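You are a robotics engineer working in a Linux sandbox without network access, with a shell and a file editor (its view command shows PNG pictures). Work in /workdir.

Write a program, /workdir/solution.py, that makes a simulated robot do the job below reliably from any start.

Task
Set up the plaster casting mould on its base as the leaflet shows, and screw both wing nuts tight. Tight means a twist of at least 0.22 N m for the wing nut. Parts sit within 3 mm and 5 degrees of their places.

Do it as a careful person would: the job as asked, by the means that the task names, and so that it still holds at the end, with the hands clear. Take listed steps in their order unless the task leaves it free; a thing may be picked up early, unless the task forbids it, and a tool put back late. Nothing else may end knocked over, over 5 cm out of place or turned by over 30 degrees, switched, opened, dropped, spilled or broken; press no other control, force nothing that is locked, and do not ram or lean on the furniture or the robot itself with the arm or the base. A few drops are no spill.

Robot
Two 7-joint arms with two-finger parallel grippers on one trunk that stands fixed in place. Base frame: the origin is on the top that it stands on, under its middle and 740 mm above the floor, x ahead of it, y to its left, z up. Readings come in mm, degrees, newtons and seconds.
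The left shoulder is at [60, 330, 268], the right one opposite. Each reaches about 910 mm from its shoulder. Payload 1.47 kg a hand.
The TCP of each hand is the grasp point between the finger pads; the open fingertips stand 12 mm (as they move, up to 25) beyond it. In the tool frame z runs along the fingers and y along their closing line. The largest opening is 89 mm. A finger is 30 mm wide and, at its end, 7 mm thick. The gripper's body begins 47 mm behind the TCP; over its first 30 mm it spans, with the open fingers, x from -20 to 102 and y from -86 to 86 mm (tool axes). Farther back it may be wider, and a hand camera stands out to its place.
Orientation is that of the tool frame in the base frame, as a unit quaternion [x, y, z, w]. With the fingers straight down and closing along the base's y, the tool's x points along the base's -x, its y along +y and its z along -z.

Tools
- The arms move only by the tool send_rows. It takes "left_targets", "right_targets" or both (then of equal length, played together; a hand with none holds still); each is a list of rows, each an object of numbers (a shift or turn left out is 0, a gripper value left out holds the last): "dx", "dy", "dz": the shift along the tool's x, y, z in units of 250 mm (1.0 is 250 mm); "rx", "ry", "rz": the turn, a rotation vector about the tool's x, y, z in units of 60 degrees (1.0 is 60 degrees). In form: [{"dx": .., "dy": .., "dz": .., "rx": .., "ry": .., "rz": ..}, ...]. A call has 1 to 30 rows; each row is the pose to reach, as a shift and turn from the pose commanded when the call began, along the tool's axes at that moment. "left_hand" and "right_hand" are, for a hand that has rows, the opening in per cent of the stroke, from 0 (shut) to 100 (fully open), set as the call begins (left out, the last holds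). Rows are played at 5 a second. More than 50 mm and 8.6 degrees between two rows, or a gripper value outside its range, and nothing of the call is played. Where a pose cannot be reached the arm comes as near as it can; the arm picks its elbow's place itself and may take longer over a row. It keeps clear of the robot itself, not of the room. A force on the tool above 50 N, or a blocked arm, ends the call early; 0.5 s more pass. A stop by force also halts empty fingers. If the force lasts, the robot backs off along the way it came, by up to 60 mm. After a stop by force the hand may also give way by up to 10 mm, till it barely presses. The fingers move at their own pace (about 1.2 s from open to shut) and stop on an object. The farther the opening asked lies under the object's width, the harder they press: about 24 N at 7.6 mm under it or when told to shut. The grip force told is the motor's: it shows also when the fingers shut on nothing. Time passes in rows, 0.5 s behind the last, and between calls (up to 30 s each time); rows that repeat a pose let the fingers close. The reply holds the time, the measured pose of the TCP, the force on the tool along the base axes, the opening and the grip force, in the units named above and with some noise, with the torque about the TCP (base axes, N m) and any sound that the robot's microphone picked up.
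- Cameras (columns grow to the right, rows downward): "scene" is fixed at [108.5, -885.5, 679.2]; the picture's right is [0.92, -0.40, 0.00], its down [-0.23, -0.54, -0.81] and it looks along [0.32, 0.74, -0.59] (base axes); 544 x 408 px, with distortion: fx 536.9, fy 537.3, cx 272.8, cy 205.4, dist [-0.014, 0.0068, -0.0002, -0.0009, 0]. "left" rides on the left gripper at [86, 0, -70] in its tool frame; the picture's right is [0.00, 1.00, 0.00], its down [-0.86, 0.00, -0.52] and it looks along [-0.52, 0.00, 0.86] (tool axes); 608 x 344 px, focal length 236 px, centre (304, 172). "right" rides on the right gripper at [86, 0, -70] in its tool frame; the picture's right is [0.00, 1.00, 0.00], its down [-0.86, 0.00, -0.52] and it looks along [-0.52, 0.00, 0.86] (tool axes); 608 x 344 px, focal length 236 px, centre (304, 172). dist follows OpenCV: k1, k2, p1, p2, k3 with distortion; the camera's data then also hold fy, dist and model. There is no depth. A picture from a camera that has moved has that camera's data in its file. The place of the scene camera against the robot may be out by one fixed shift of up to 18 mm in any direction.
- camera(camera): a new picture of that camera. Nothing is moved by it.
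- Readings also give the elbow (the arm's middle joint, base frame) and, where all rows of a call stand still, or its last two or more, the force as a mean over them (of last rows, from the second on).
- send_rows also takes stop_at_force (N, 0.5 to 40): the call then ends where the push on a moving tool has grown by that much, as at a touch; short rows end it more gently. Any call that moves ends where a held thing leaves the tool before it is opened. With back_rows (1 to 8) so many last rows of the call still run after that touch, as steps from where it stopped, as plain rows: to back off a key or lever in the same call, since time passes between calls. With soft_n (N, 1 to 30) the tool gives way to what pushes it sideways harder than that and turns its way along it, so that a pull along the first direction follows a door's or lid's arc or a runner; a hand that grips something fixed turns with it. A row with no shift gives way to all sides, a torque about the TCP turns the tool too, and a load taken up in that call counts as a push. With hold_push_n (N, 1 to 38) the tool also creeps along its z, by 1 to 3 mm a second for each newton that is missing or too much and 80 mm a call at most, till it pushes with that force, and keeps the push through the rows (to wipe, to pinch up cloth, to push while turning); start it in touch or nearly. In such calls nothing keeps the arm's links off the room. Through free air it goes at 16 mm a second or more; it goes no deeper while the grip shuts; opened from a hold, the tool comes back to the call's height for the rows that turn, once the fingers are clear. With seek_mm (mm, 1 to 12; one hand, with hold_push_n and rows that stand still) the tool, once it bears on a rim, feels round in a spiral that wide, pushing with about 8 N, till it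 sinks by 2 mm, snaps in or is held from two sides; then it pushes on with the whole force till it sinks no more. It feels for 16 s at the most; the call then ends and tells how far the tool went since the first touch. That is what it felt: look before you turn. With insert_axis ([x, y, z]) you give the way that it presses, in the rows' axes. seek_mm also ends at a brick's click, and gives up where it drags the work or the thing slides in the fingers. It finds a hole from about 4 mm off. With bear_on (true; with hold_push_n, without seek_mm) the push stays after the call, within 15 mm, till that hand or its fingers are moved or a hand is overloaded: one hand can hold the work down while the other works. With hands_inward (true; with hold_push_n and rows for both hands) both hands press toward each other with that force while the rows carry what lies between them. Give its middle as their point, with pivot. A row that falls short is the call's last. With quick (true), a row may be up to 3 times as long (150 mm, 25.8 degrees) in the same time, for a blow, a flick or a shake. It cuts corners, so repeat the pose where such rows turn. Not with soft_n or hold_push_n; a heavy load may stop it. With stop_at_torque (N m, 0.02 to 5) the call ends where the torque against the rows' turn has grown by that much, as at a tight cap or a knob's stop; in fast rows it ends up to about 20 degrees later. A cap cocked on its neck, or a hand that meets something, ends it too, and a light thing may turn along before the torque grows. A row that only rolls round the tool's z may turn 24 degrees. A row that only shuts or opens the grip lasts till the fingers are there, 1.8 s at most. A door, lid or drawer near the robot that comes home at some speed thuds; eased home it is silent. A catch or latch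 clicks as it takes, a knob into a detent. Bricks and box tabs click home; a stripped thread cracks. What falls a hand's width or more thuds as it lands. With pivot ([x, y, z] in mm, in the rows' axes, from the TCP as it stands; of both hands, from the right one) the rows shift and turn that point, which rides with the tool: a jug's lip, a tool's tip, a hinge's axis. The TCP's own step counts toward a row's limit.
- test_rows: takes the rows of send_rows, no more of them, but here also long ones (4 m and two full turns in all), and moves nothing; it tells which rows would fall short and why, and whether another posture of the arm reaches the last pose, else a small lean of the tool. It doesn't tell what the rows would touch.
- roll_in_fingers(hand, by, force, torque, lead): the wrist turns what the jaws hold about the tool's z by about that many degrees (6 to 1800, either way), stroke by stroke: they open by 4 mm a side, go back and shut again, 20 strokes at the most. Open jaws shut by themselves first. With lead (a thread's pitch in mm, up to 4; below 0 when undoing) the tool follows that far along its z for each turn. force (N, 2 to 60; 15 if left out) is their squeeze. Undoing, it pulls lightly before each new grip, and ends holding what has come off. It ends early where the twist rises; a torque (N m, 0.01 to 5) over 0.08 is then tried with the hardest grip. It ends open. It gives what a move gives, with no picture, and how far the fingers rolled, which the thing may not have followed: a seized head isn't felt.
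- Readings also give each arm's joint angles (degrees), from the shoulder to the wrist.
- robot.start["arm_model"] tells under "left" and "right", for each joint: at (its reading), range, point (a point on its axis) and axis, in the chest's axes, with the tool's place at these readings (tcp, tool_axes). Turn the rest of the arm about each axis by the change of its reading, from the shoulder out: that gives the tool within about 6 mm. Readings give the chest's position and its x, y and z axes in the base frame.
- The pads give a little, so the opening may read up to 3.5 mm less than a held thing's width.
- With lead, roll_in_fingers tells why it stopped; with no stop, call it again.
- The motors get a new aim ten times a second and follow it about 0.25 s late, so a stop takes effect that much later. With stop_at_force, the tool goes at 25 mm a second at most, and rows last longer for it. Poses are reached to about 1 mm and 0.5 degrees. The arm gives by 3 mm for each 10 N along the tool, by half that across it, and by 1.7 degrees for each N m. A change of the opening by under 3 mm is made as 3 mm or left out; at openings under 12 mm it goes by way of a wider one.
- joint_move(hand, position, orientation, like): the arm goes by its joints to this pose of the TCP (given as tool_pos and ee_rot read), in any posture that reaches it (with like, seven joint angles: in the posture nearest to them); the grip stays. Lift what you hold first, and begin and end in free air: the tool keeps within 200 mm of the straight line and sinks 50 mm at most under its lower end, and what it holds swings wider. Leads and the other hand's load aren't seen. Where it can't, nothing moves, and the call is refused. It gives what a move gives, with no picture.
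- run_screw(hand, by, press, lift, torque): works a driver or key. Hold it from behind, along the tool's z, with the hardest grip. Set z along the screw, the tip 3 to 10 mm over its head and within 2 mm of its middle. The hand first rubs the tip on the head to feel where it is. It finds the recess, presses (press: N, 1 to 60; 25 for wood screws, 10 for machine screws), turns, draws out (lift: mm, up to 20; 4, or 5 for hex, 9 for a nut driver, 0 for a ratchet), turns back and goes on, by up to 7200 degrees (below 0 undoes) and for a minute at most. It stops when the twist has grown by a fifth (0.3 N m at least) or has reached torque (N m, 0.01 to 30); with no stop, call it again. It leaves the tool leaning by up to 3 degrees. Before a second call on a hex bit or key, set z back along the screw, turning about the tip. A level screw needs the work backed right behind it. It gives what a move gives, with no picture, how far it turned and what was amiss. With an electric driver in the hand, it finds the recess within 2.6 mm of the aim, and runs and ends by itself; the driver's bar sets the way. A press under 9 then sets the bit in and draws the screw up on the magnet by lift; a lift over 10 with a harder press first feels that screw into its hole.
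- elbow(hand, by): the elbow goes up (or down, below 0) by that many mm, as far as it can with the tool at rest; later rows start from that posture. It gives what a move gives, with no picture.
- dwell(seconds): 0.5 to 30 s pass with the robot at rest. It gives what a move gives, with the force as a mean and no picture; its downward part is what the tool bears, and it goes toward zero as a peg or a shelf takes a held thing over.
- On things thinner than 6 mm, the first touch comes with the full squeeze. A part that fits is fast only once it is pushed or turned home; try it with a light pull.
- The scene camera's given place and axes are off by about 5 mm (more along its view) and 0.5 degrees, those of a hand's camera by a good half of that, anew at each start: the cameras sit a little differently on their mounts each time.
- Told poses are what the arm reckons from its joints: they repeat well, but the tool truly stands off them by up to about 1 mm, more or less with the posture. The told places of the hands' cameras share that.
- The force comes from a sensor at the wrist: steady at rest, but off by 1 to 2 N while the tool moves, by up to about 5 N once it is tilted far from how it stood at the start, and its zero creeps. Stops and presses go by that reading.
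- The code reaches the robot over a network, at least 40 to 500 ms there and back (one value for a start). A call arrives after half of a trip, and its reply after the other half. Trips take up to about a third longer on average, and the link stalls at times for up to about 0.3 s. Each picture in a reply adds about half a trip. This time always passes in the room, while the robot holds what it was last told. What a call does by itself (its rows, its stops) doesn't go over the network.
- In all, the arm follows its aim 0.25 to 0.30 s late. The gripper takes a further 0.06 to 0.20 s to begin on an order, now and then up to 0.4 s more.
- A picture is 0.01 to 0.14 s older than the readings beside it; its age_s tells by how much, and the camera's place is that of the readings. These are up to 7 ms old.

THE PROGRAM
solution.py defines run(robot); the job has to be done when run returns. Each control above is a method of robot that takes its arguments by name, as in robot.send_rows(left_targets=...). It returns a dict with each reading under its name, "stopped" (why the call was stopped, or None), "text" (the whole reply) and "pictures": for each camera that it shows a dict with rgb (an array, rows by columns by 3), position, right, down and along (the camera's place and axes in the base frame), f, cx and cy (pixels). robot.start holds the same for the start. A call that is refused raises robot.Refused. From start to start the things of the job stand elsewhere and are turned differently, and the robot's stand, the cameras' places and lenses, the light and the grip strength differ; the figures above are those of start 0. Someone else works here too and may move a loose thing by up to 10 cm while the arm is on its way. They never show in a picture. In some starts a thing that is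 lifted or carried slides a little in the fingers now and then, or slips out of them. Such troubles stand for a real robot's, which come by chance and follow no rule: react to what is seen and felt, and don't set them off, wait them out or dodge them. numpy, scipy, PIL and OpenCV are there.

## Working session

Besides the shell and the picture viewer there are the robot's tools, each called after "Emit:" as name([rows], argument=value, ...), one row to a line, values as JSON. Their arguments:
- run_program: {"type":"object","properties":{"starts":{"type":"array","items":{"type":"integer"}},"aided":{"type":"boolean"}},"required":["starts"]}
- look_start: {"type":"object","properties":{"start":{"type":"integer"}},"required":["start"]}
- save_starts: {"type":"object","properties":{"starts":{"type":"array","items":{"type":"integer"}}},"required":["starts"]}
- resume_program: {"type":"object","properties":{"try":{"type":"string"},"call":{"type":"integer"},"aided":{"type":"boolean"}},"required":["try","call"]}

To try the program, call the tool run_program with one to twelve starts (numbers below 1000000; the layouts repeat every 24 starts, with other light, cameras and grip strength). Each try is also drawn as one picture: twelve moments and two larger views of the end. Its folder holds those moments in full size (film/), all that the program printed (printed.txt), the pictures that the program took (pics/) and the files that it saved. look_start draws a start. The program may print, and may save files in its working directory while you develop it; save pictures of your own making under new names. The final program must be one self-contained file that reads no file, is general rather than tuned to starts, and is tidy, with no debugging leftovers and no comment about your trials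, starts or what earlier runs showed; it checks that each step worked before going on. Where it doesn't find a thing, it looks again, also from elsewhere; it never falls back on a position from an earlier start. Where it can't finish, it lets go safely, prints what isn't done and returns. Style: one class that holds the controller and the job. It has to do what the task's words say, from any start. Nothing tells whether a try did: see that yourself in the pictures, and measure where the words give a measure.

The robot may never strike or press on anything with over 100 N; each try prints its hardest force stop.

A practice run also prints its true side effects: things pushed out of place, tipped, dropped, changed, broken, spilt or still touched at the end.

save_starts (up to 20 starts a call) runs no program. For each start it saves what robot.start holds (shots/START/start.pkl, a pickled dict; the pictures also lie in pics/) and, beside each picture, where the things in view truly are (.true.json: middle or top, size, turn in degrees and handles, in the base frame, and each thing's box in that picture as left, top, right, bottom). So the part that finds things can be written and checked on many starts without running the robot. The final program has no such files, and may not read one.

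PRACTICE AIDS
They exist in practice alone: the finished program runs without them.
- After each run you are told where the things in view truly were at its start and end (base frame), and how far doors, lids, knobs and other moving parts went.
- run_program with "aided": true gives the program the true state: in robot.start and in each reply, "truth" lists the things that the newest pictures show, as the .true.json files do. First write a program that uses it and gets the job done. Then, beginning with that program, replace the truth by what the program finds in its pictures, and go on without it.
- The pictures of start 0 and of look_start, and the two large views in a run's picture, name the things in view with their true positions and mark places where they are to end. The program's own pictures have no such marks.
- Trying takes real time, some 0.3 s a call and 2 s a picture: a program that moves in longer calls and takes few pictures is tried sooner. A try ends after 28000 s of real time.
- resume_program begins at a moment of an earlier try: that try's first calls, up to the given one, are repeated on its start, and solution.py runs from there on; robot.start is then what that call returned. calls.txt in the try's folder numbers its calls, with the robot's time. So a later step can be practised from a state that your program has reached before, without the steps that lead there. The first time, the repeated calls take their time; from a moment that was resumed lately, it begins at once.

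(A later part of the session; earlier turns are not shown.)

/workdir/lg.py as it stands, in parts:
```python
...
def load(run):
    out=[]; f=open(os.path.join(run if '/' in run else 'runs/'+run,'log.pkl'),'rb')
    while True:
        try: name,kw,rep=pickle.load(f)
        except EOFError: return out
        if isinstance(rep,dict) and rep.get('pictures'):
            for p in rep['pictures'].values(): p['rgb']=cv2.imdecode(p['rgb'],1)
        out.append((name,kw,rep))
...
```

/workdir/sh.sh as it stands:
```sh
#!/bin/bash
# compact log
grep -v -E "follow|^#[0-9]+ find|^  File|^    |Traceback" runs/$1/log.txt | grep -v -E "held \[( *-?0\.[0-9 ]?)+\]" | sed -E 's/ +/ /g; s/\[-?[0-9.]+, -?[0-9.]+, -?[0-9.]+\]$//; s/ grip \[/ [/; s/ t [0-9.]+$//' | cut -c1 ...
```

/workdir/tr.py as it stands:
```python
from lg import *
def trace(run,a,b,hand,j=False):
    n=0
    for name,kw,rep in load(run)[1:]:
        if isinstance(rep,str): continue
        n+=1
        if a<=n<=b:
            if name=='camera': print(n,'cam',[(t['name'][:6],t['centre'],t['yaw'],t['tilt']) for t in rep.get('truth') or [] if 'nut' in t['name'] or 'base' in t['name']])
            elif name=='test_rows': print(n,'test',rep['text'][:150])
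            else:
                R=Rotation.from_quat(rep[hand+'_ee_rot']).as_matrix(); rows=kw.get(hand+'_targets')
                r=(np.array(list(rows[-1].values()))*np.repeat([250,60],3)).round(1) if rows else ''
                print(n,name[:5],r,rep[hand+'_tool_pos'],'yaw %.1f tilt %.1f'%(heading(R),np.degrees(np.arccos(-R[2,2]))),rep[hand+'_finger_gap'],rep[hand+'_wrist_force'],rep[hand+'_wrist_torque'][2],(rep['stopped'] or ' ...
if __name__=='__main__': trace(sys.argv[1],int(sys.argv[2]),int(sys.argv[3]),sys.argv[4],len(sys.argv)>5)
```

Emit:
run_program(starts=[125,127,131,132,133,135,136,137,139,142,172,150], aided=true)

```text
start 125: the program ran to its end; ended at 1920 s after 894 calls; force stops 0; side effects: none; picture: runs/042_start125/film.png
truly, at the start (base frame, mm): mould base middle [235.0, -200.0, 44.0], turned -88.0 degrees; pink bead mould middle [363.0, -12.0, 10.0], turned -6.0 degrees; blue dentil mould middle [129.0, 84.0, 10.0], turned 176.0 degrees; long board middle [417.0, -215.0, 31.0], turned -90.0 degrees; long board middle [457.0, -215.0, 31.0], turned -90.0 degrees; long board middle [497.0, -215.0, 31.0], turned -90.0 degrees; end board middle [280.0, -404.0, 28.0], turned 0.0 degrees; clamp block middle [390.0, -363.0, 27.0], turned 96.0 degrees; end board middle [280.0, -446.0, 28.0], turned 0.0 degrees; clamp block middle [461.0, -434.0, 27.0], turned 93.0 degrees; wing nut middle [489.0, -59.0, 8.0], turned 47.0 degrees; wing nut middle [372.0, -112.0, 8.0], turned -156.0 degrees; mould leaflet middle [627.0, -222.0, 133.0], turned -90.0 degrees; dimmer knob middle [320.0, 190.0, 7.0], turned -90.0 degrees; dimmer knob middle [260.0, 190.0, 7.0], turned -90.0 degrees; dimmer knob middle [320.0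, 244.0, 7.0], turned -90.0 degrees
truly, at the end (base frame, mm): mould base middle [235.0, -202.0, 44.0], turned -89.0 degrees; pink bead mould middle [206.0, -203.0, 28.0], turned 91.0 degrees; blue dentil mould middle [264.0, -201.0, 28.0], turned 91.0 degrees; long board middle [293.0, -200.0, 38.0], turned -89.0 degrees; long board middle [177.0, -203.0, 38.0], turned -89.0 degrees; long board middle [235.0, -202.0, 38.0], turned 91.0 degrees; end board middle [234.0, -131.0, 40.0], turned 1.0 degrees; clamp block middle [232.0, -105.0, 45.0], turned -88.0 degrees; end board middle [237.0, -273.0, 40.0], turned 1.0 degrees; clamp block middle [236.0, -299.0, 45.0], turned 91.0 degrees; wing nut middle [232.0, -90.0, 82.0], turned 166.0 degrees; wing nut middle [237.0, -314.0, 82.0], turned 47.0 degrees; grid frame middle [363.0, 444.0, 4.0], turned -90.0 degrees; cover plate middle [447.0, 437.0, 10.0], turned -90.0 degrees; dimmer knob middle [320.0, 244.0, 7.0], turned -90.0 degrees; dimmer knob middle [260.0, 244.0, 7.0], turned -90.0 degrees
END t 1919.8 real 2061 cpu 305 setbacks 7 drops 0 The mould is set up and both wing nuts are tight.

start 127: the program ran to its end; ended at 1004 s after 559 calls; force stops 0; side effects: none; picture: runs/042_start127/film.png
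truly, at the start (base frame, mm): mould base middle [237.0, -166.0, 44.0], turned -87.0 degrees; pink bead mould middle [228.0, 21.0, 10.0], turned -3.0 degrees; long board middle [417.0, -165.0, 31.0], turned -90.0 degrees; long board middle [457.0, -165.0, 31.0], turned -90.0 degrees; long board middle [497.0, -165.0, 31.0], turned -90.0 degrees; end board middle [280.0, -354.0, 28.0], turned 0.0 degrees; clamp block middle [423.0, -338.0, 27.0], turned 114.0 degrees; end board middle [280.0, -396.0, 28.0], turned 0.0 degrees; clamp block middle [478.0, -443.0, 27.0], turned 57.0 degrees; wing nut middle [370.0, -45.0, 8.0], turned -124.0 degrees; wing nut middle [383.0, 119.0, 8.0], turned 153.0 degrees; mould leaflet middle [618.0, -155.0, 133.0], turned -91.0 degrees; dimmer knob middle [320.0, 240.0, 7.0], turned -90.0 degrees; dimmer knob middle [260.0, 240.0, 7.0], turned -90.0 degrees
truly, at the end (base frame, mm): mould base middle [237.0, -165.0, 44.0], turned -87.0 degrees; pink bead mould middle [207.0, -167.0, 28.0], turned -87.0 degrees; blue dentil mould middle [265.0, -164.0, 28.0], turned 93.0 degrees; long board middle [294.0, -162.0, 38.0], turned -87.0 degrees; long board middle [178.0, -168.0, 38.0], turned -87.0 degrees; long board middle [236.0, -165.0, 38.0], turned -87.0 degrees; end board middle [232.0, -95.0, 40.0], turned -177.0 degrees; clamp block middle [242.0, -262.0, 45.0], turned 93.0 degrees; end board middle [241.0, -235.0, 40.0], turned 3.0 degrees; clamp block middle [231.0, -69.0, 45.0], turned -88.0 degrees; wing nut middle [243.0, -277.0, 82.0], turned -8.0 degrees; wing nut middle [230.0, -54.0, 82.0], turned -7.0 degrees; dimmer knob middle [320.0, 294.0, 7.0], turned -90.0 degrees; grid frame middle [363.0, 494.0, 4.0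], turned -90.0 degrees; cover plate middle [447.0, 487.0, 10.0], turned -90.0 degrees; dimmer knob middle [320.0, 240.0, 7.0], turned -90.0 degrees
END t 1004.1 real 1350 cpu 124 setbacks 0 drops 0 The mould is set up and both wing nuts are tight.

start 131: the program ran to its end; ended at 1101 s after 533 calls; force stops 0; side effects: none; picture: runs/042_start131/film.png
truly, at the start (base frame, mm): mould base middle [218.0, -80.0, 44.0], turned -10.0 degrees; pink bead mould middle [334.0, 84.0, 10.0], turned -5.0 degrees; blue dentil mould middle [239.0, 193.0, 10.0], turned 142.0 degrees; long board middle [417.0, -115.0, 31.0], turned -90.0 degrees; long board middle [457.0, -115.0, 31.0], turned -90.0 degrees; long board middle [497.0, -115.0, 31.0], turned -90.0 degrees; end board middle [280.0, -304.0, 28.0], turned 0.0 degrees; clamp block middle [422.0, -325.0, 27.0], turned -157.0 degrees; end board middle [280.0, -346.0, 28.0], turned 0.0 degrees; clamp block middle [389.0, -394.0, 27.0], turned 48.0 degrees; wing nut middle [380.0, 185.0, 8.0], turned -90.0 degrees; wing nut middle [458.0, 90.0, 8.0], turned -11.0 degrees; mould leaflet middle [620.0, -95.0, 133.0], turned -90.0 degrees; dimmer knob middle [320.0, 290.0, 7.0], turned -90.0 degrees
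truly, at the end (base frame, mm): mould base middle [218.0, -81.0, 44.0], turned -10.0 degrees; pink bead mould middle [213.0, -109.0, 28.0], turned -10.0 degrees; blue dentil mould middle [223.0, -52.0, 28.0], turned -10.0 degrees; long board middle [208.0, -137.0, 38.0], turned 170.0 degrees; long board middle [229.0, -23.0, 38.0], turned 170.0 degrees; long board middle [218.0, -80.0, 38.0], turned 170.0 degrees; end board middle [288.0, -92.0, 40.0], turned 80.0 degrees; clamp block middle [123.0, -63.0, 45.0], turned -10.0 degrees; end board middle [149.0, -68.0, 40.0], turned 80.0 degrees; clamp block middle [314.0, -97.0, 45.0], turned 170.0 degrees; wing nut middle [108.0, -61.0, 82.0], turned -169.0 degrees; wing nut middle [329.0, -101.0, 82.0], turned 127.0 degrees; switch leaflet middle [624.0, 540.0, 133.0], turned -90.0 degrees
END t 1100.6 real 1451 cpu 159 setbacks 1 drops 0 The mould is set up and both wing nuts are tight.

start 132: the program ran to its end; ended at 1199 s after 576 calls; force stops 0; side effects: none; picture: runs/042_start132/film.png
truly, at the start (base frame, mm): mould base middle [238.0, -119.0, 44.0], turned -95.0 degrees; pink bead mould middle [278.0, 67.0, 10.0], turned -2.0 degrees; long board middle [417.0, -115.0, 31.0], turned -90.0 degrees; long board middle [457.0, -115.0, 31.0], turned -90.0 degrees; long board middle [497.0, -115.0, 31.0], turned -90.0 degrees; end board middle [280.0, -304.0, 28.0], turned 0.0 degrees; clamp block middle [379.0, -397.0, 27.0], turned 124.0 degrees; end board middle [280.0, -346.0, 28.0], turned 0.0 degrees; clamp block middle [452.0, -249.0, 27.0], turned 163.0 degrees; wing nut middle [484.0, 117.0, 8.0], turned 160.0 degrees; wing nut middle [419.0, 33.0, 8.0], turned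 124.0 degrees; mould leaflet middle [624.0, -115.0, 133.0], turned -90.0 degrees; dimmer knob middle [320.0, 290.0, 7.0], turned -90.0 degrees
truly, at the end (base frame, mm): mould base middle [225.0, -119.0, 44.0], turned -99.0 degrees; pink bead mould middle [196.0, -114.0, 28.0], turned -99.0 degrees; blue dentil mould middle [253.0, -123.0, 28.0], turned 81.0 degrees; long board middle [225.0, -118.0, 38.0], turned 81.0 degrees; long board middle [168.0, -109.0, 38.0], turned 81.0 degrees; long board middle [282.0, -127.0, 38.0], turned 81.0 degrees; end board middle [214.0, -188.0, 40.0], turned -9.0 degrees; clamp block middle [238.0, -23.0, 45.0], turned -101.0 degrees; end board middle [236.0, -48.0, 40.0], turned 171.0 degrees; clamp block middle [210.0, -213.0, 45.0], turned 81.0 degrees; wing nut middle [207.0, -229.0, 82.0], turned 103.0 degrees; wing nut middle [242.0, -8.0, 82.0], turned 137.0 degrees; dimmer knob middle [320.0, 344.0, 7.0], turned -90.0 degrees; dimmer knob middle [260.0, 344.0, 7.0], turned -90.0 degrees; switch leaflet middle [624.0, 540.0, 133.0], turned -90.0 degrees
END t 1198.9 real 1566 cpu 155 setbacks 2 drops 0 The mould is set up and both wing nuts are tight.

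start 133: the program ran to its end; ended at 1235 s after 550 calls; force stops 0; side effects: none; picture: runs/042_start133/film.png
truly, at the start (base frame, mm): mould base middle [257.0, -169.0, 44.0], turned 109.0 degrees; pink bead mould middle [265.0, 27.0, 10.0], turned 0.0 degrees; blue dentil mould middle [141.0, 140.0, 10.0], turned 108.0 degrees; long board middle [417.0, -165.0, 31.0], turned -90.0 degrees; long board middle [457.0, -165.0, 31.0], turned -90.0 degrees; long board middle [497.0, -165.0, 31.0], turned -90.0 degrees; end board middle [280.0, -354.0, 28.0], turned 0.0 degrees; clamp block middle [438.0, -306.0, 27.0], turned 170.0 degrees; end board middle [280.0, -396.0, 28.0], turned 0.0 degrees; clamp block middle [406.0, -436.0, 27.0], turned -166.0 degrees; wing nut middle [426.0, 82.0, 8.0], turned 21.0 degrees; wing nut middle [455.0, 196.0, 8.0], turned 13.0 degrees; mould leaflet middle [622.0, -164.0, 133.0], turned -89.0 degrees; dimmer knob middle [320.0, 240.0, 7.0], turned -90.0 degrees; dimmer knob middle [260.0, 240.0, 7.0], turned -90.0 degrees
truly, at the end (base frame, mm): mould base middle [258.0, -173.0, 44.0], turned 107.0 degrees; pink bead mould middle [230.0, -181.0, 28.0], turned 107.0 degrees; blue dentil mould middle [285.0, -164.0, 28.0], turned -72.0 degrees; long board middle [258.0, -172.0, 38.0], turned 108.0 degrees; long board middle [202.0, -190.0, 38.0], turned 108.0 degrees; long board middle [313.0, -155.0, 38.0], turned -72.0 degrees; end board middle [237.0, -105.0, 40.0], turned -163.0 degrees; clamp block middle [287.0, -263.0, 45.0], turned 108.0 degrees; end board middle [279.0, -239.0, 40.0], turned 17.0 degrees; clamp block middle [230.0, -80.0, 45.0], turned -72.0 degrees; wing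 nut middle [224.0, -66.0, 82.0], turned -120.0 degrees; wing nut middle [291.0, -279.0, 82.0], turned -122.0 degrees; dimmer knob middle [320.0, 294.0, 7.0], turned -90.0 degrees; grid frame middle [363.0, 494.0, 4.0], turned -90.0 degrees; cover plate middle [447.0, 487.0, 10.0], turned -90.0 degrees; dimmer knob middle [320.0, 240.0, 7.0], turned -90.0 degrees
END t 1234.8 real 1493 cpu 123 setbacks 0 drops 0 The mould is set up and both wing nuts are tight.

start 135: the program ran to its end; ended at 1173 s after 554 calls; force stops 0; side effects: none; picture: runs/042_start135/film.png
truly, at the start (base frame, mm): mould base middle [222.0, -137.0, 44.0], turned -177.0 degrees; pink bead mould middle [350.0, 104.0, 10.0], turned 6.0 degrees; long board middle [417.0, -115.0, 31.0], turned -90.0 degrees; long board middle [457.0, -115.0, 31.0], turned -90.0 degrees; long board middle [497.0, -115.0, 31.0], turned -90.0 degrees; end board middle [280.0, -304.0, 28.0], turned 0.0 degrees; clamp block middle [338.0, -397.0, 27.0], turned -145.0 degrees; end board middle [280.0, -346.0, 28.0], turned 0.0 degrees; clamp block middle [434.0, -386.0, 27.0], turned 167.0 degrees; wing nut middle [490.0, 21.0, 8.0], turned 106.0 degrees; wing nut middle [384.0, 33.0, 8.0], turned 41.0 degrees; mould leaflet middle [623.0, -108.0, 133.0], turned -91.0 degrees
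truly, at the end (base frame, mm): mould base middle [218.0, -136.0, 44.0], turned -176.0 degrees; pink bead mould middle [216.0, -106.0, 28.0], turned 4.0 degrees; blue dentil mould middle [220.0, -164.0, 28.0], turned -176.0 degrees; long board middle [215.0, -77.0, 38.0], turned -176.0 degrees; long board middle [222.0, -193.0, 38.0], turned -176.0 degrees; long board middle [219.0, -135.0, 38.0], turned -176.0 degrees; end board middle [148.0, -140.0, 40.0], turned 94.0 degrees; clamp block middle [123.0, -141.0, 45.0], turned 3.0 degrees; end board middle [290.0, -131.0, 40.0], turned 94.0 degrees; clamp block middle [315.0, -129.0, 45.0], turned -177.0 degrees; wing nut middle [330.0, -129.0, 82.0], turned 152.0 degrees; wing nut middle [106.0, -143.0, 82.0], turned -98.0 degrees; dimmer knob middle [320.0, 344.0, 7.0], turned -90.0 degrees; dimmer knob middle [320.0, 290.0, 7.0], turned -90.0 degrees; grid frame middle [363.0, 544.0, 4.0], turned -90.0 degrees; cover plate middle [447.0, 537.0, 10.0], turned -90.0 degrees
END t 1172.6 real 1471 cpu 130 setbacks 0 drops 0 The mould is set up and both wing nuts are tight.

start 136: the program ran to its end; ended at 1172 s after 590 calls; force stops 0; side effects: none; picture: runs/042_start136/film.png
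truly, at the start (base frame, mm): mould base middle [226.0, -114.0, 44.0], turned 179.0 degrees; pink bead mould middle [415.0, 201.0, 10.0], turned -155.0 degrees; blue dentil mould middle [256.0, 152.0, 10.0], turned 7.0 degrees; long board middle [417.0, -115.0, 31.0], turned -90.0 degrees; long board middle [457.0, -115.0, 31.0], turned -90.0 degrees; long board middle [497.0, -115.0, 31.0], turned -90.0 degrees; end board middle [280.0, -304.0, 28.0], turned 0.0 degrees; clamp block middle [457.0, -256.0, 27.0], turned 143.0 degrees; end board middle [280.0, -346.0, 28.0], turned 0.0 degrees; clamp block middle [448.0, -410.0, 27.0], turned 17.0 degrees; wing nut middle [447.0, 22.0, 8.0], turned -158.0 degrees; mould leaflet middle [624.0, -115.0, 133.0], turned -90.0 degrees
truly, at the end (base frame, mm): mould base middle [226.0, -114.0, 44.0], turned 179.0 degrees; pink bead mould middle [226.0, -142.0, 28.0], turned 179.0 degrees; blue dentil mould middle [227.0, -84.0, 28.0], turned 179.0 degrees; long board middle [226.0, -172.0, 38.0], turned -1.0 degrees; long board middle [228.0, -55.0, 38.0], turned -1.0 degrees; long board middle [227.0, -113.0, 38.0], turned -1.0 degrees; end board middle [157.0, -112.0, 40.0], turned 89.0 degrees; clamp block middle [323.0, -115.0, 45.0], turned 179.0 degrees; end board middle [298.0, -115.0, 40.0], turned -91.0 degrees; clamp block middle [129.0, -112.0, 45.0], turned -2.0 degrees; wing nut middle [114.0, -112.0, 82.0], turned -50.0 degrees; wing nut middle [338.0, -115.0, 82.0], turned 137.0 degrees; dimmer knob middle [320.0, 344.0, 7.0], turned -90.0 degrees; dimmer knob middle [260.0, 344.0, 7.0], turned -90.0 degrees; dimmer knob middle [320.0, 290.0, 7.0], turned -90.0 degrees; dimmer knob middle [260.0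, 290.0, 7.0], turned -90.0 degrees
END t 1172.3 real 1528 cpu 170 setbacks 1 drops 0 The mould is set up and both wing nuts are tight.

start 137: the program ran to its end; ended at 1208 s after 589 calls; force stops 0; side effects: none; picture: runs/042_start137/film.png
truly, at the start (base frame, mm): mould base middle [269.0, -321.0, 44.0], turned -94.0 degrees; pink bead mould middle [307.0, -116.0, 10.0], turned 2.0 degrees; blue dentil mould middle [221.0, -6.0, 10.0], turned 124.0 degrees; long board middle [417.0, -315.0, 31.0], turned -90.0 degrees; long board middle [457.0, -315.0, 31.0], turned -90.0 degrees; long board middle [497.0, -315.0, 31.0], turned -90.0 degrees; end board middle [280.0, -504.0, 28.0], turned 0.0 degrees; clamp block middle [435.0, -457.0, 27.0], turned 161.0 degrees; end board middle [280.0, -546.0, 28.0], turned 0.0 degrees; clamp block middle [412.0, -528.0, 27.0], turned -157.0 degrees; wing nut middle [413.0, -76.0, 8.0], turned 41.0 degrees; wing nut middle [409.0, -154.0, 8.0], turned 7.0 degrees; dimmer knob middle [320.0, 90.0, 7.0], turned -90.0 degrees; dimmer knob middle [260.0, 90.0, 7.0], turned -90.0 degrees; dimmer knob middle [320.0, 144.0, 7.0], turned -90.0 degrees; dimmer knob middle [260.0, 144.0, 7.0], turned -90.0 degrees
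truly, at the end (base frame, mm): mould base middle [269.0, -321.0, 44.0], turned -95.0 degrees; pink bead mould middle [239.0, -318.0, 28.0], turned 85.0 degrees; blue dentil mould middle [297.0, -323.0, 28.0], turned -95.0 degrees; long board middle [326.0, -325.0, 38.0], turned -95.0 degrees; long board middle [210.0, -316.0, 38.0], turned -95.0 degrees; long board middle [268.0, -320.0, 38.0], turned 85.0 degrees; end board middle [273.0, -250.0, 40.0], turned -5.0 degrees; clamp block middle [261.0, -417.0, 45.0], turned 85.0 degrees; end board middle [263.0, -390.0, 40.0], turned 176.0 degrees; clamp block middle [276.0, -224.0, 45.0], turned -95.0 degrees; wing nut middle [278.0, -209.0, 82.0], turned -139.0 degrees; wing nut middle [260.0, -432.0, 82.0], turned -21.0 degrees; grid frame middle [363.0, 344.0, 4.0], turned -90.0 degrees; dimmer module middle [359.0, 552.0, 22.0], turned -90.0 degrees; dimmer module middle [225.0, 552.0, 22.0], turned -90.0 degrees; dimmer module middle [292.0, 608.0, 22.0], turned -90.0 degrees
END t 1208.0 real 1517 cpu 173 setbacks 3 drops 0 The mould is set up and both wing nuts are tight.

start 139: the program ran to its end; ended at 1168 s after 534 calls; force stops 0; side effects: none; picture: runs/042_start139/film.png
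truly, at the start (base frame, mm): mould base middle [247.0, -122.0, 44.0], turned -75.0 degrees; pink bead mould middle [293.0, 113.0, 10.0], turned -17.0 degrees; blue dentil mould middle [55.0, 140.0, 10.0], turned -119.0 degrees; long board middle [417.0, -115.0, 31.0], turned -90.0 degrees; long board middle [457.0, -115.0, 31.0], turned -90.0 degrees; long board middle [497.0, -115.0, 31.0], turned -90.0 degrees; end board middle [280.0, -304.0, 28.0], turned 0.0 degrees; clamp block middle [295.0, -393.0, 27.0], turned -12.0 degrees; end board middle [280.0, -346.0, 28.0], turned 0.0 degrees; clamp block middle [411.0, -367.0, 27.0], turned -151.0 degrees; wing nut middle [418.0, 257.0, 8.0], turned 169.0 degrees; wing nut middle [484.0, 121.0, 8.0], turned 16.0 degrees; mould leaflet middle [624.0, -115.0, 133.0], turned -90.0 degrees
truly, at the end (base frame, mm): mould base middle [247.0, -121.0, 44.0], turned -76.0 degrees; pink bead mould middle [219.0, -129.0, 28.0], turned -76.0 degrees; blue dentil mould middle [275.0, -114.0, 28.0], turned 104.0 degrees; long board middle [304.0, -107.0, 38.0], turned -76.0 degrees; long board middle [191.0, -135.0, 38.0], turned -76.0 degrees; long board middle [247.0, -121.0, 38.0], turned 104.0 degrees; end board middle [265.0, -189.0, 40.0], turned 14.0 degrees; clamp block middle [224.0, -28.0, 45.0], turned -76.0 degrees; end board middle [230.0, -52.0, 40.0], turned 14.0 degrees; clamp block middle [271.0, -214.0, 45.0], turned 104.0 degrees; wing nut middle [220.0, -13.0, 82.0], turned 122.0 degrees; wing nut middle [275.0, -230.0, 82.0], turned 124.0 degrees; dimmer knob middle [260.0, 344.0, 7.0], turned -90.0 degrees; grid frame middle [363.0, 544.0, 4.0], turned -90.0 degrees; cover plate middle [447.0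, 537.0, 10.0], turned -90.0 degrees; switch leaflet middle [624.0, 540.0, 133.0], turned -90.0 degrees
END t 1167.7 real 1458 cpu 143 setbacks 1 drops 0 The mould is set up and both wing nuts are tight.

start 142: the program ran to its end; ended at 1191 s after 526 calls; force stops 0; side effects: none; picture: runs/042_start142/film.png
truly, at the start (base frame, mm): mould base middle [207.0, -118.0, 44.0], turned 82.0 degrees; pink bead mould middle [406.0, 243.0, 10.0], turned 63.0 degrees; blue dentil mould middle [119.0, 163.0, 10.0], turned 99.0 degrees; long board middle [417.0, -165.0, 31.0], turned -90.0 degrees; long board middle [457.0, -165.0, 31.0], turned -90.0 degrees; long board middle [497.0, -165.0, 31.0], turned -90.0 degrees; end board middle [280.0, -354.0, 28.0], turned 0.0 degrees; clamp block middle [437.0, -322.0, 27.0], turned -95.0 degrees; end board middle [280.0, -396.0, 28.0], turned 0.0 degrees; clamp block middle [393.0, -443.0, 27.0], turned -145.0 degrees; wing nut middle [399.0, 122.0, 8.0], turned 68.0 degrees; wing nut middle [378.0, 4.0, 8.0], turned -150.0 degrees; mould leaflet middle [615.0, -155.0, 133.0], turned -90.0 degrees; dimmer knob middle [320.0, 240.0, 7.0], turned -90.0 degrees
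truly, at the end (base frame, mm): mould base middle [207.0, -120.0, 44.0], turned 81.0 degrees; pink bead mould middle [179.0, -116.0, 28.0], turned -99.0 degrees; blue dentil mould middle [236.0, -125.0, 28.0], turned -99.0 degrees; long board middle [207.0, -120.0, 38.0], turned -99.0 degrees; long board middle [150.0, -111.0, 38.0], turned 81.0 degrees; long board middle [265.0, -129.0, 38.0], turned -99.0 degrees; end board middle [219.0, -50.0, 40.0], turned -9.0 degrees; clamp block middle [192.0, -216.0, 45.0], turned 80.0 degrees; end board middle [197.0, -190.0, 40.0], turned -9.0 degrees; clamp block middle [222.0, -25.0, 45.0], turned -99.0 degrees; wing nut middle [190.0, -231.0, 82.0], turned -78.0 degrees; wing nut middle [224.0, -10.0, 82.0], turned -87.0 degrees; grid frame middle [363.0, 494.0, 4.0], turned -90.0 degrees; cover plate middle [447.0, 487.0, 10.0], turned -90.0 degrees; switch leaflet middle [624.0, 490.0, 133.0], turned -90.0 degrees
END t 1191.2 real 1464 cpu 125 setbacks 0 drops 0 The mould is set up and both wing nuts are tight.

start 172: the program ran to its end; ended at 1057 s after 520 calls; force stops 0; side effects: none; picture: runs/042_start172/film.png
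truly, at the start (base frame, mm): mould base middle [209.0, -146.0, 44.0], turned -14.0 degrees; pink bead mould middle [283.0, 46.0, 10.0], turned -23.0 degrees; long board middle [417.0, -115.0, 31.0], turned -90.0 degrees; long board middle [457.0, -115.0, 31.0], turned -90.0 degrees; long board middle [497.0, -115.0, 31.0], turned -90.0 degrees; end board middle [280.0, -304.0, 28.0], turned 0.0 degrees; clamp block middle [424.0, -310.0, 27.0], turned -22.0 degrees; end board middle [280.0, -346.0, 28.0], turned 0.0 degrees; clamp block middle [484.0, -392.0, 27.0], turned 145.0 degrees; wing nut middle [473.0, 22.0, 8.0], turned -83.0 degrees; wing nut middle [425.0, 144.0, 8.0], turned -178.0 degrees; mould leaflet middle [624.0, -115.0, 133.0], turned -90.0 degrees
truly, at the end (base frame, mm): mould base middle [209.0, -145.0, 44.0], turned -14.0 degrees; pink bead mould middle [202.0, -173.0, 28.0], turned -14.0 degrees; blue dentil mould middle [216.0, -117.0, 28.0], turned 165.0 degrees; long board middle [223.0, -89.0, 38.0], turned 165.0 degrees; long board middle [194.0, -201.0, 38.0], turned -15.0 degrees; long board middle [208.0, -145.0, 38.0], turned -15.0 degrees; end board middle [277.0, -163.0, 40.0], turned -104.0 degrees; clamp block middle [303.0, -169.0, 45.0], turned 166.0 degrees; end board middle [140.0, -126.0, 40.0], turned 76.0 degrees; clamp block middle [115.0, -122.0, 45.0], turned -14.0 degrees; wing nut middle [101.0, -117.0, 82.0], turned -79.0 degrees; wing nut middle [318.0, -173.0, 82.0], turned -55.0 degrees; switch leaflet middle [624.0, 540.0, 133.0], turned -90.0 degrees
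END t 1057.3 real 1339 cpu 121 setbacks 0 drops 0 The mould is set up and both wing nuts are tight.

start 150: the program ran to its end; ended at 1076 s after 529 calls; force stops 0; side effects: none; picture: runs/042_start150/film.png
truly, at the start (base frame, mm): mould base middle [224.0, -51.0, 44.0], turned -22.0 degrees; pink bead mould middle [307.0, 238.0, 10.0], turned -2.0 degrees; blue dentil mould middle [175.0, 136.0, 10.0], turned -13.0 degrees; long board middle [417.0, -115.0, 31.0], turned -90.0 degrees; long board middle [457.0, -115.0, 31.0], turned -90.0 degrees; long board middle [497.0, -115.0, 31.0], turned -90.0 degrees; end board middle [280.0, -304.0, 28.0], turned 0.0 degrees; clamp block middle [445.0, -315.0, 27.0], turned 48.0 degrees; end board middle [280.0, -346.0, 28.0], turned 0.0 degrees; clamp block middle [192.0, -254.0, 27.0], turned 23.0 degrees; wing nut middle [473.0, 96.0, 8.0], turned -147.0 degrees; wing nut middle [344.0, -223.0, 8.0], turned 169.0 degrees; mould leaflet middle [621.0, -95.0, 133.0], turned -90.0 degrees
truly, at the end (base frame, mm): mould base middle [223.0, -50.0, 44.0], turned -22.0 degrees; pink bead mould middle [213.0, -76.0, 28.0], turned 158.0 degrees; blue dentil mould middle [234.0, -22.0, 28.0], turned -22.0 degrees; long board middle [245.0, 5.0, 38.0], turned 158.0 degrees; long board middle [201.0, -103.0, 38.0], turned -22.0 degrees; long board middle [223.0, -49.0, 38.0], turned 158.0 degrees; end board middle [288.0, -75.0, 40.0], turned 68.0 degrees; clamp block middle [312.0, -85.0, 45.0], turned 158.0 degrees; end board middle [157.0, -22.0, 40.0], turned 68.0 degrees; clamp block middle [134.0, -13.0, 45.0], turned -22.0 degrees; wing nut middle [119.0, -8.0, 82.0], turned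 84.0 degrees; wing nut middle [327.0, -92.0, 82.0], turned 116.0 degrees; dimmer knob middle [320.0, 344.0, 7.0], turned -90.0 degrees; dimmer knob middle [320.0, 290.0, 7.0], turned -90.0 degrees; dimmer knob middle [260.0, 290.0, 7.0], turned -90.0 degrees; switch leaflet middle [624.0, 540.0, 133.0], turned -90.0 degrees
END t 1076.1 real 1388 cpu 128 setbacks 0 drops 0 The mould is set up and both wing nuts are tight.
```

```bash
cd /workdir; for r in runs/042_start*; do echo "== $r"; grep -E "Setback|LOSE|REFUSED|thud|HANDOVER" $r/log.txt | sed -E 's/ +/ /g' | cut -c1-170; done
```

```text
== runs/042_start125
 REFUSED joint_move it found no way there; nothing moved
 REFUSED joint_move it found no way there; nothing moved
 REFUSED joint_move it found no way there; nothing moved
 #70 t=174.5 joint_move ['heard: thud', 'stopped (left hand): the held thing left the tool; the commanded pose is now the measured one']
#71 LOSE pink mould [341.4 -57.6 181.7 156.7]
Setback: the pink mould slipped out of the fingers
#119 LOSE long board [ 416. -216.8 99. 90. ]
Setback: the long board slipped out of the fingers
#141 LOSE long board [ 496. -215.5 6. 90. ]
Setback: the grip on the long board failed
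#161 LOSE long board [ 496.3 -215.6 5.4 90. ]
Setback: the grip on the long board failed
#238 LOSE long board [ 413.1 -221.6 14.6 -90.4]
Setback: the grip on the long board failed
#263 HANDOVER 76 cost 8.0
#436 LOSE wing nut [480. -53.2 126.2 47.1]
Setback: the wing nut slipped out of the fingers
 REFUSED joint_move it found no way there; nothing moved
 #461 t=1148.0 joint_move ['heard: thud', 'stopped (right hand): the held thing left the tool; the commanded pose is now the measured one']
#462 LOSE wing nut [ 281.1 8. 209.7 -154.1]
Setback: the wing nut slipped out of the fingers
 REFUSED joint_move it found no way there; nothing moved
 REFUSED joint_move it found no way there; nothing moved
== runs/042_start127
 REFUSED joint_move it found no way there; nothing moved
 REFUSED joint_move it found no way there; nothing moved
 REFUSED joint_move it found no way there; nothing moved
== runs/042_start131
#153 LOSE long board [225. -23. 13.2 -9.9]
Setback: the long board doesn't seem to sit in its place
 REFUSED joint_move it found no way there; nothing moved
== runs/042_start132
 #44 t=121.3 send_rows ['heard: thud', 'stopped in row 7 (right hand): the held thing left the tool; the commanded pose is now the measured one']
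#45 LOSE blue mould [224.9 189. 185.3 167. ]
Setback: the blue mould slipped out of the fingers
 REFUSED joint_move it found no way there; nothing moved
 REFUSED joint_move it found no way there; nothing moved
#75 LOSE blue mould [ 267.2 -123. 77.3 85.4]
Setback: the blue mould slipped out of the fingers
== runs/042_start133
 REFUSED joint_move it found no way there; nothing moved
== runs/042_start135
 REFUSED joint_move it found no way there; nothing moved
 REFUSED joint_move it found no way there; nothing moved
 REFUSED joint_move it found no way there; nothing moved
 REFUSED joint_move it found no way there; nothing moved
 REFUSED joint_move it found no way there; nothing moved
 REFUSED joint_move it found no way there; nothing moved
 REFUSED joint_move it found no way there; nothing moved
== runs/042_start136
#98 LOSE long board [ 226. -113.2 13.1 179.6]
Setback: the long board doesn't seem to sit in its place
 REFUSED joint_move it found no way there; nothing moved
 REFUSED joint_move it found no way there; nothing moved
 REFUSED joint_move it found no way there; nothing moved
 REFUSED joint_move it found no way there; nothing moved
 REFUSED joint_move it found no way there; nothing moved
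 REFUSED joint_move it found no way there; nothing moved
 REFUSED joint_move it found no way there; nothing moved
 REFUSED joint_move it found no way there; nothing moved
 REFUSED joint_move it found no way there; nothing moved
 REFUSED joint_move it found no way there; nothing moved
 REFUSED joint_move it found no way there; nothing moved
== runs/042_start137
 REFUSED joint_move it found no way there; nothing moved
#218 LOSE clamp [ 426.4 -521.1 112.2 -157. ]
Setback: the clamp slipped out of the fingers
#419 LOSE wing nut [406.7 -68.3 127. 39.7]
Setback: the wing nut slipped out of the fingers
#433 LOSE wing nut [ 423.2 -98.2 8. -119.1]
Setback: no grip on the wing nut is within reach
== runs/042_start139
 #68 t=172.8 joint_move ['heard: thud', 'stopped (left hand): the held thing left the tool; the commanded pose is now the measured one']
#69 LOSE pink mould [ 290.7 53. 187.9 -165.5]
Setback: the pink mould slipped out of the fingers
== runs/042_start142
== runs/042_start150
 REFUSED joint_move it found no way there; nothing moved
== runs/042_start172
 REFUSED joint_move it found no way there; nothing moved
 REFUSED joint_move it found no way there; nothing moved
```

```bash
cd /workdir; ./sh.sh 042_start125 900 | sed -n 4,12p; echo; ./sh.sh 042_start131 900 | grep -A1 Setback; echo;  ./sh.sh 042_start136 900 | grep -A1 Setback; echo; ./sh.sh 042_start137 900 | grep -A1 Setback
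```

```text
TAKE pink mould left [ 0. -0. 31. 0. -0. 180.] gap 69 cost 14.6 #85 | #103 peck 4.0  | #107 OK[ 1. -1.3 0.9 -0. -0.4 -0.1] q0.63
TAKE long board left [-0. 0. 54. 0. -0. 0.] gap 31 cost 6.7 #107 |  #118 t=293.5 send_rows ['stopped in row 4 (left hand): the held thing left the tool; the commanded pose is now the measured one'] | #119 LOSE long board [ 416. -216.8 99. 90. ] | Setback: the long board slipped out of the fingers | #133 FIND base [ 233.1 -200.4 0.2 92. ] tilt0 0.85 [0.85 0.85] | #133 FIND long board [ 410.7 -216.4 14.6 -90.1] tilt62 0.90 [0.9 0.9] | #133 INSPECT []
TAKE long board right [-0. 0. 54. 0. -0. 0.] gap 31 cost 7.4 #133 | #141 LOSE long board [ 496. -215.5 6. 90. ] | Setback: the grip on the long board failed | #153 FIND long board [ 495.9 -215.6 5.4 89.9] tilt0 0.80 [0.8 0.8]
TAKE long board right [ 0. -0. 54. 0. -0. 180.] gap 31 cost 7.3 #153 | #159 FIND long board [ 496.5 -217.4 5.4 90. ] tilt0 0.60 [0.6 0.49] | #161 LOSE long board [ 496.3 -215.6 5.4 90. ] | Setback: the grip on the long board failed | #173 FIND long board [ 496. -215.6 5.4 89.9] tilt0 0.82 [0.82 0.81]
TAKE long board right [-25. -0. 54. 0. -0. 180.] gap 31 cost 9.8 #173 | #190 peck 23.4  | #192 held [ 1.4 -0. -0.4 0. -0.1 0. ] | #194 peck 26.7  | #196 held [-0.5 0.1 2.5 -0. -0.1 -0.1] | #198 peck 0.3  | #199 firm 0.4  | #202 OK[-0.2 0.2 0.5 0. -0. -0.2] q0.65
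TAKE long board right [ 8. -0. 58. 31. 0. 177.] gap 31 cost 18.0 #202 | #222 peck -1.1  | #223 firm -2.7  | #226 OK[ 1.2 0.1 0.6 -0. -0.2 0.1] q0.64
TAKE long board left [ 82. -22. 24. -16. -119. 119.] gap 71 cost 9.5 #226 | #232 FIND long board [ 413.9 -221.3 14.6 -90.7] tilt62 0.58 [0.3 0.29] | #234 FIND long board [ 413. -222.6 14.6 -90.5] tilt62 0.44 [] | #238 LOSE long board [ 413.1 -221.6 14.6 -90.4] | Setback: the grip on the long board failed | #253 FIND base [ 233.4 -200.5 0.3 91.9] tilt0 0.85 [0.85 0.52] | #253 FIND long board [ 417.6 -222.3 19.6 -70.6] tilt90 0.84 [0.84 0.84] | #253 INSPECT [0.84 0.85]
TAKE long board right [-80. -19. 25. 90. 0. 0.] gap 71 cost 2.8 #253 | #263 HANDOVER 76 cost 8.0
TAKE long board left [ 0. -0. 54. 0. -0. 180.] gap 31 cost 5.4 #282 | #295 held [-1.6 0.1 0. 0. 0. -0.2] | #301 peck 3.3  | #302 firm 1.6  | #303 wiggle -0.4  | #304 firm -0.7  | #307 OK[ 0.7 -0.6 0.8 0. -0.5 0.2] q0.42

TAKE long board left [ 0. -0. 54. 0. -0. 180.] gap 31 cost 5.4 #127 | #147 peck 3.8  | #148 firm 2.3  | #149 wiggle 0.7  | #150 firm -0.3  | #153 OK[ 4.2 -0.1 3.7 -0. -0.6 0.2] q0.40 | #153 LOSE long board [225. -23. 13.2 -9.9] | Setback: the long board doesn't seem to sit in its place | #167 FIND base [217.2 -80. 0.3 170.1] tilt0 0.81 [0.81 0.81] | #167 FIND long board [226.6 -22.8 13. -9.6] tilt0 0.78 [0.78 0.78] | #167 INSPECT [0.78 0.79]
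TAKE end board right [ 29. -0. 49. 0. -0. 180.] gap 31 cost 9.1 #167 | #184 peck 19.9  | #185 firm -0.3  | #188 OK[ 0.6 -0.3 -0.2 -0. -0.1 -0.1] q0.59

TAKE long board left [-0. 0. 54. 0. -0. 0.] gap 31 cost 6.4 #76 | #94 peck -0.2  | #95 firm -0.2  | #98 OK[-4.6 -0.6 3.6 0. 0.3 0.2] q0.50 | #98 LOSE long board [ 226. -113.2 13.1 179.6] | Setback: the long board doesn't seem to sit in its place | #112 FIND base [ 227.1 -114.1 0.1 -0.5] tilt0 0.82 [0.82 0.82] | #112 FIND long board [ 227.3 -113.9 12.6 -0.4] tilt0 0.82 [0.82 0.82] | #112 INSPECT []
TAKE long board right [-0. 0. 54. 0. -0. 0.] gap 31 cost 6.4 #112 | #131 peck 0.3  | #132 firm 0.3  | #135 OK[-1.1 -0.2 0.3 -0. -0.2 -0.2] q0.59

TAKE clamp right [ 6. 0. 59. 0. -0. 0.] gap 46 cost 5.9 #206 |  #217 t=468.8 send_rows ['stopped in row 5 (right hand): the held thing left the tool; the commanded pose is now the measured one'] | #218 LOSE clamp [ 426.4 -521.1 112.2 -157. ] | Setback: the clamp slipped out of the fingers | #232 FIND clamp [ 389.2 -531.1 0. -139.8] tilt0 0.86 [0.86 0.67]
TAKE clamp right [ 6. 0. 59. 0. -0. 0.] gap 46 cost 5.9 #232 | #249 peck 68.7  | #250 seek 61.6  | #251 firm 0.3  | #254 OK[ 0.8 -0.1 -0.3 -0.1 -0.4 0.1] q0.68
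--
TAKE wing nut right [ -0. 17. 16. -69. 69. 69.] gap 58 cost 4.7 #407 |  #418 t=858.8 send_rows ['stopped in row 5 (right hand): the held thing left the tool; the commanded pose is now the measured one'] | #419 LOSE wing nut [406.7 -68.3 127. 39.7] | Setback: the wing nut slipped out of the fingers | #433 FIND wing nut [ 423.2 -98.2 8. -119.1] tilt92 0.96 [0.96 0.71] | #433 LOSE wing nut [ 423.2 -98.2 8. -119.1] | Setback: no grip on the wing nut is within reach | #445 FIND wing nut [422.9 -98. 8.3 61. ] tilt93 0.81 [0.81 0.81]
TAKE wing nut left [ -0. 17. 15. -71. 71. 68.] gap 58 cost 5.7 #445 | #459 held [-0.4 -0.4 -0. -0. 0. -1. ]
```

```bash
cd /workdir; python tr.py 042_start125 134 141 right 2>/dev/null | cut -c1-200; python tr.py 042_start125 154 161 right 2>/dev/null| cut -c1-200; cat t53.py; python - <<'E'
from lg import *
n=0
for name,kw,rep in load('042_start125')[1:]:
    if isinstance(rep,str): continue
    n+=1
    if n in (135,136,137,138,157,159) and name=='camera': print(n,[(t['name'][:8],t['centre'],t['yaw'],t['tilt']) for t in rep['truth'] if 'long' in t['name']])
E
```

```text
134 send_ [0. 0. 0. 0. 0. 0.] [351.3, -202.7, 217.5] yaw 167.9 tilt 10.0 31.4 [0.2, 0.5, 0.2] -0.01  
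135 joint  [495.8, -216.2, 210.4] yaw -90.0 tilt 0.2 31.4 [0.0, 0.4, 0.1] 0.0  
136 test every row is in reach
137 cam [('mould ', [235.0, -200.0, 44.0], -88.0, 0), ('wing n', [489.0, -59.0, 8.0], 47.0, 90), ('wing n', [372.0, -112.0, 8.0], -156.0, 90)]
138 send_ [ -0.4  -0.2 110.    0.   -0.    0.1] [495.5, -216.0, 100.2] yaw -89.8 tilt 0.2 31.4 [-0.1, 0.5, 0.1] 0.01  
139 cam [('mould ', [235.0, -200.0, 44.0], -88.0, 0), ('wing n', [489.0, -59.0, 8.0], 47.0, 90), ('wing n', [372.0, -112.0, 8.0], -156.0, 90)]
140 send_ [-0.2 -0.1  0.  -0.  -0.  -0. ] [495.4, -216.0, 100.2] yaw -89.8 tilt 0.2 31.4 [-0.1, 0.5, -0.1] 0.0  
141 send_ [ 0.   0.  40.2 -0.   0.  -0. ] [496.6, -215.5, 70.9] yaw -89.8 tilt 0.1 31.4 [0.3, 0.0, 1.1] 0.02 stopped in row 13 (right hand): the forc 
154 send_ [0. 0. 0. 0. 0. 0.] [437.4, -246.0, 217.8] yaw -151.9 tilt 10.0 30.7 [0.2, 0.5, 0.2] -0.01  
155 joint  [495.8, -215.7, 209.9] yaw 90.0 tilt 0.1 30.7 [0.2, 0.2, -0.2] 0.01  
156 test every row is in reach
157 cam [('mould ', [235.0, -200.0, 44.0], -88.0, 0), ('wing n', [372.0, -112.0, 8.0], -156.0, 90)]
158 send_ [  0.4  -0.1 110.4  -0.   -0.   -0.1] [495.9, -215.4, 99.5] yaw 90.0 tilt 0.2 30.7 [0.0, 0.3, 0.1] 0.0  
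159 cam [('mould ', [235.0, -200.0, 44.0], -88.0, 0), ('wing n', [372.0, -112.0, 8.0], -156.0, 90)]
160 send_ [-0.1  0.3  0.   0.  -0.   0.1] [495.8, -215.5, 99.3] yaw 90.0 tilt 0.1 30.7 [-0.1, 0.2, 0.0] 0.02  
161 send_ [ 0.1  0.  40.4  0.   0.   0. ] [496.4, -215.3, 70.3] yaw 90.0 tilt 0.2 30.7 [0.4, 0.4, -0.2] -0.01 stopped in row 13 (right hand): the forc 
from t48 import *
run=sys.argv[1]; a,b=map(int,sys.argv[2:4])
job,V=views_of(short('runs/'+run,b+30)); calib(job,V)
W=[v for v in V if a<=v.n<=b]
print([ (t['name'],t['centre'],t['yaw'],t['tilt'],t['foot_top_z']) for t in W[0].truth if sys.argv[4] in t['name']])
tile([draw(v,crop=False,scale=1.25,gamma=1.4) for v in W[:4]],2)
137 [('long boa', [433.0, -216.0, 27.0], -90.0, 62), ('long boa', [461.0, -215.0, 31.0], -90.0, 12), ('long boa', [497.0, -215.0, 31.0], -90.0, 0)]
157 [('long boa', [433.0, -216.0, 27.0], -90.0, 62), ('long boa', [461.0, -216.0, 31.0], -90.0, 11), ('long boa', [497.0, -215.0, 31.0], -90.0, 0)]
159 [('long boa', [433.0, -216.0, 27.0], -90.0, 62), ('long boa', [461.0, -216.0, 31.0], -90.0, 11), ('long boa', [497.0, -215.0, 31.0], -90.0, 0)]
```

```bash
cd /workdir; grep -h -o "heard: [a-z ,]*" runs/04[02]_*/log.txt | sort | uniq -c; python - <<'E'
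import re,glob,numpy as np
for r in sorted(glob.glob('runs/04[02]_*')):
    L=open(r+'/log.txt').read().split('\n'); out=[]; cur=[]; idle=None; strokes=0
    for l in L:
        if 'twist' in l and '[' in l: cur.append(np.mean([float(x) for x in re.findall(r'-?[\d.]+',l.split('twist')[1])]))
        elif l.startswith('TAKE') or l.startswith('The mould'):
            if cur: out.append(' '.join('%.2f'%c for c in cur[-4:])+' (n%d)'%len(cur))
            cur=[]
    print(r[5:],' | '.join(out))
E
```

```text
      4 heard: thud
040_start110 0.17 0.18 0.27 0.36 (n7) | 0.19 0.30 0.29 0.33 (n7)
040_start120 0.20 0.28 0.29 0.33 (n7) | 0.15 0.22 0.28 0.29 (n6)
040_start121 0.17 0.29 0.27 0.41 (n7) | -0.05 0.12 0.21 0.35 (n5)
040_start122 0.23 0.26 0.31 0.38 (n7) | 0.30 0.21 0.32 0.34 (n7)
040_start123 0.17 0.25 0.30 0.31 (n6) | 0.24 0.18 0.30 0.34 (n7)
040_start128 0.21 0.26 0.33 0.30 (n7) | 0.22 0.28 0.29 0.31 (n7)
040_start129 0.19 0.24 0.30 0.37 (n7) | 0.09 0.23 0.25 0.34 (n6)
040_start130 -0.08 0.30 0.34 0.32 (n6) | 0.21 0.27 0.25 0.32 (n6)
042_start125 0.17 0.31 0.35 0.33 (n35) | -0.08 0.26 0.27 0.37 (n6)
042_start127 0.15 0.27 0.29 0.34 (n13) | 0.13 0.28 0.26 0.31 (n6)
042_start131 0.20 0.28 0.30 0.36 (n7) | -0.03 -0.10 -0.08 0.32 (n4)
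042_start132 -0.01 -0.05 -0.08 0.36 (n4) | -0.07 0.11 0.30 0.38 (n12)
042_start133 0.26 0.30 0.23 0.40 (n8) | 0.24 0.32 0.27 0.36 (n8)
042_start135 0.22 0.26 0.30 0.34 (n6) | -0.04 -0.07 0.21 0.41 (n5)
042_start136 0.21 0.23 0.31 0.41 (n8) | 0.14 0.26 0.24 0.43 (n6)
042_start137 -0.04 0.15 0.33 0.40 (n6) | -0.07 -0.07 0.30 0.40 (n5)
042_start139 -0.04 -0.09 0.31 0.35 (n5) | 0.02 0.19 0.25 0.29 (n6)
042_start142 0.12 0.29 0.25 0.33 (n6) | 0.26 0.32 0.32 0.37 (n7)
042_start150 0.24 0.27 0.25 0.31 (n7) | 0.20 0.23 0.30 0.33 (n7)
042_start172 0.12 0.21 0.31 0.31 (n6) | 0.13 0.25 0.30 0.33 (n6)
```

```bash
cd /workdir; cat > t80.py <<'E'
from lg import *
import glob,sys
for r in sorted(glob.glob(sys.argv[1])):
    L=[x for x in load(r)[1:] if not isinstance(x[2],str)]
    idles=[]; tw=[]; cur=[]; hand=None
    for i,(name,kw,rep) in enumerate(L):
        if name=='send_rows':
            h='left' if 'left_targets' in kw else 'right'
            if kw.get(h+'_hand')==0 and i>2 and abs(L[i-1][2].get(h+'_finger_gap',0)-46)<2 and L[i-1][2][h+'_tool_pos'][2]>90 and L[i-1][2][h+'_tool_pos'][2]<110 and L[i-2][0]=='send_rows' and len(L[i-2][1].get(h+'_targets',[]))==9:
                idles.append(L[i-1][2][h+'_wrist_torque'][2]); hand=h
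            if kw.get(h+'_hand') and abs(kw[h+'_hand']-100*46/89)<1 and L[i-1][0]=='dwell' and tw and tw[-1]>0.2:
                print(r[9:],h[0],'idle last %.2f mean %.2f sd %.2f n%d'%(idles[-1],np.mean(idles),np.std(idles),len(idles)),'after %.2f'%rep[h+'_wrist_torque'][2],'tw',np.round(tw[-4:],2))
                idles=[]; tw=[]
        if name=='dwell' and hand:
            cur.append(rep[hand+'_wrist_torque'][2])
            if len(cur)==4: tw.append(np.mean(cur)); cur=[]
        else: cur=[]
E
python t80.py 'runs/04[02]_*'
```

```text
start110 r idle last -0.02 mean -0.01 sd 0.01 n12 after -0.01 tw [0.17 0.18 0.27 0.36]
start110 l idle last 0.00 mean 0.00 sd 0.00 n12 after 0.00 tw [0.19 0.3  0.29 0.34]
start120 r idle last 0.00 mean 0.01 sd 0.01 n12 after 0.00 tw [0.2  0.28 0.29 0.33]
start120 l idle last -0.02 mean -0.01 sd 0.00 n12 after -0.01 tw [0.16 0.22 0.28 0.29]
start121 r idle last 0.00 mean -0.01 sd 0.00 n12 after -0.01 tw [0.17 0.29 0.27 0.41]
start121 l idle last -0.01 mean -0.01 sd 0.00 n12 after -0.01 tw [-0.05  0.12  0.2   0.35]
start122 r idle last 0.01 mean 0.01 sd 0.01 n12 after 0.01 tw [0.23 0.26 0.31 0.38]
start122 r idle last 0.01 mean 0.02 sd 0.01 n12 after 0.01 tw [0.3  0.21 0.32 0.34]
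start123 r idle last 0.00 mean 0.00 sd 0.00 n12 after 0.00 tw [0.17 0.25 0.3  0.31]
start123 r idle last 0.00 mean 0.01 sd 0.00 n12 after 0.00 tw [0.24 0.18 0.3  0.34]
start128 r idle last 0.00 mean -0.01 sd 0.01 n12 after 0.01 tw [0.22 0.26 0.33 0.3 ]
start128 r idle last 0.00 mean 0.01 sd 0.01 n12 after 0.01 tw [0.22 0.28 0.29 0.31]
start129 r idle last 0.00 mean 0.00 sd 0.01 n12 after -0.01 tw [0.19 0.24 0.3  0.37]
start129 l idle last -0.02 mean -0.01 sd 0.01 n12 after -0.01 tw [0.08 0.23 0.25 0.34]
start130 r idle last 0.00 mean -0.00 sd 0.01 n12 after 0.01 tw [-0.08  0.3   0.34  0.32]
start130 r idle last -0.01 mean -0.01 sd 0.01 n12 after 0.00 tw [0.22 0.27 0.25 0.32]
start125 r idle last 0.02 mean 0.00 sd 0.01 n12 after 0.00 tw [0.17 0.31 0.35 0.33]
start125 r idle last 0.01 mean 0.00 sd 0.01 n12 after 0.00 tw [-0.08  0.26  0.27  0.37]
start127 r idle last 0.00 mean 0.00 sd 0.01 n12 after 0.01 tw [0.16 0.26 0.29 0.34]
start127 r idle last 0.01 mean 0.00 sd 0.00 n12 after 0.00 tw [0.13 0.28 0.26 0.31]
start131 r idle last 0.01 mean 0.01 sd 0.00 n12 after 0.01 tw [0.2  0.28 0.3  0.36]
start131 l idle last -0.03 mean -0.03 sd 0.01 n12 after -0.03 tw [-0.03 -0.1  -0.08  0.32]
start132 r idle last 0.00 mean 0.00 sd 0.00 n12 after 0.01 tw [-0.01 -0.05 -0.08  0.36]
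start132 r idle last -0.01 mean -0.00 sd 0.00 n12 after 0.00 tw [-0.06  0.11  0.3   0.38]
start133 r idle last 0.01 mean 0.01 sd 0.01 n12 after 0.01 tw [0.26 0.3  0.24 0.4 ]
start133 r idle last 0.01 mean 0.01 sd 0.00 n12 after 0.00 tw [0.24 0.32 0.27 0.36]
start135 r idle last 0.02 mean 0.02 sd 0.00 n12 after 0.03 tw [0.22 0.26 0.3  0.34]
start135 r idle last 0.02 mean 0.02 sd 0.00 n12 after 0.02 tw [-0.04 -0.06  0.21  0.41]
start136 r idle last 0.01 mean 0.01 sd 0.00 n12 after 0.01 tw [0.2  0.24 0.31 0.4 ]
start136 r idle last 0.01 mean 0.01 sd 0.00 n12 after 0.02 tw [0.14 0.26 0.24 0.43]
start137 r idle last 0.01 mean 0.00 sd 0.01 n12 after 0.00 tw [-0.04  0.15  0.34  0.4 ]
start137 l idle last -0.01 mean -0.02 sd 0.00 n12 after -0.02 tw [-0.08 -0.07  0.3   0.4 ]
start139 r idle last 0.00 mean -0.01 sd 0.01 n12 after -0.01 tw [-0.04 -0.08  0.31  0.35]
start139 l idle last -0.03 mean -0.03 sd 0.00 n12 after -0.03 tw [0.02 0.19 0.25 0.3 ]
start142 r idle last 0.02 mean 0.01 sd 0.01 n12 after 0.02 tw [0.12 0.29 0.25 0.33]
start142 r idle last 0.03 mean 0.02 sd 0.00 n12 after 0.02 tw [0.26 0.32 0.32 0.37]
start150 r idle last 0.00 mean -0.00 sd 0.00 n12 after 0.01 tw [0.24 0.27 0.25 0.31]
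start150 r idle last 0.01 mean 0.01 sd 0.01 n12 after 0.00 tw [0.2  0.22 0.3  0.33]
start172 r idle last -0.01 mean -0.00 sd 0.01 n12 after -0.01 tw [0.12 0.2  0.31 0.31]
start172 r idle last 0.00 mean -0.01 sd 0.01 n12 after 0.00 tw [0.13 0.25 0.3  0.32]
```

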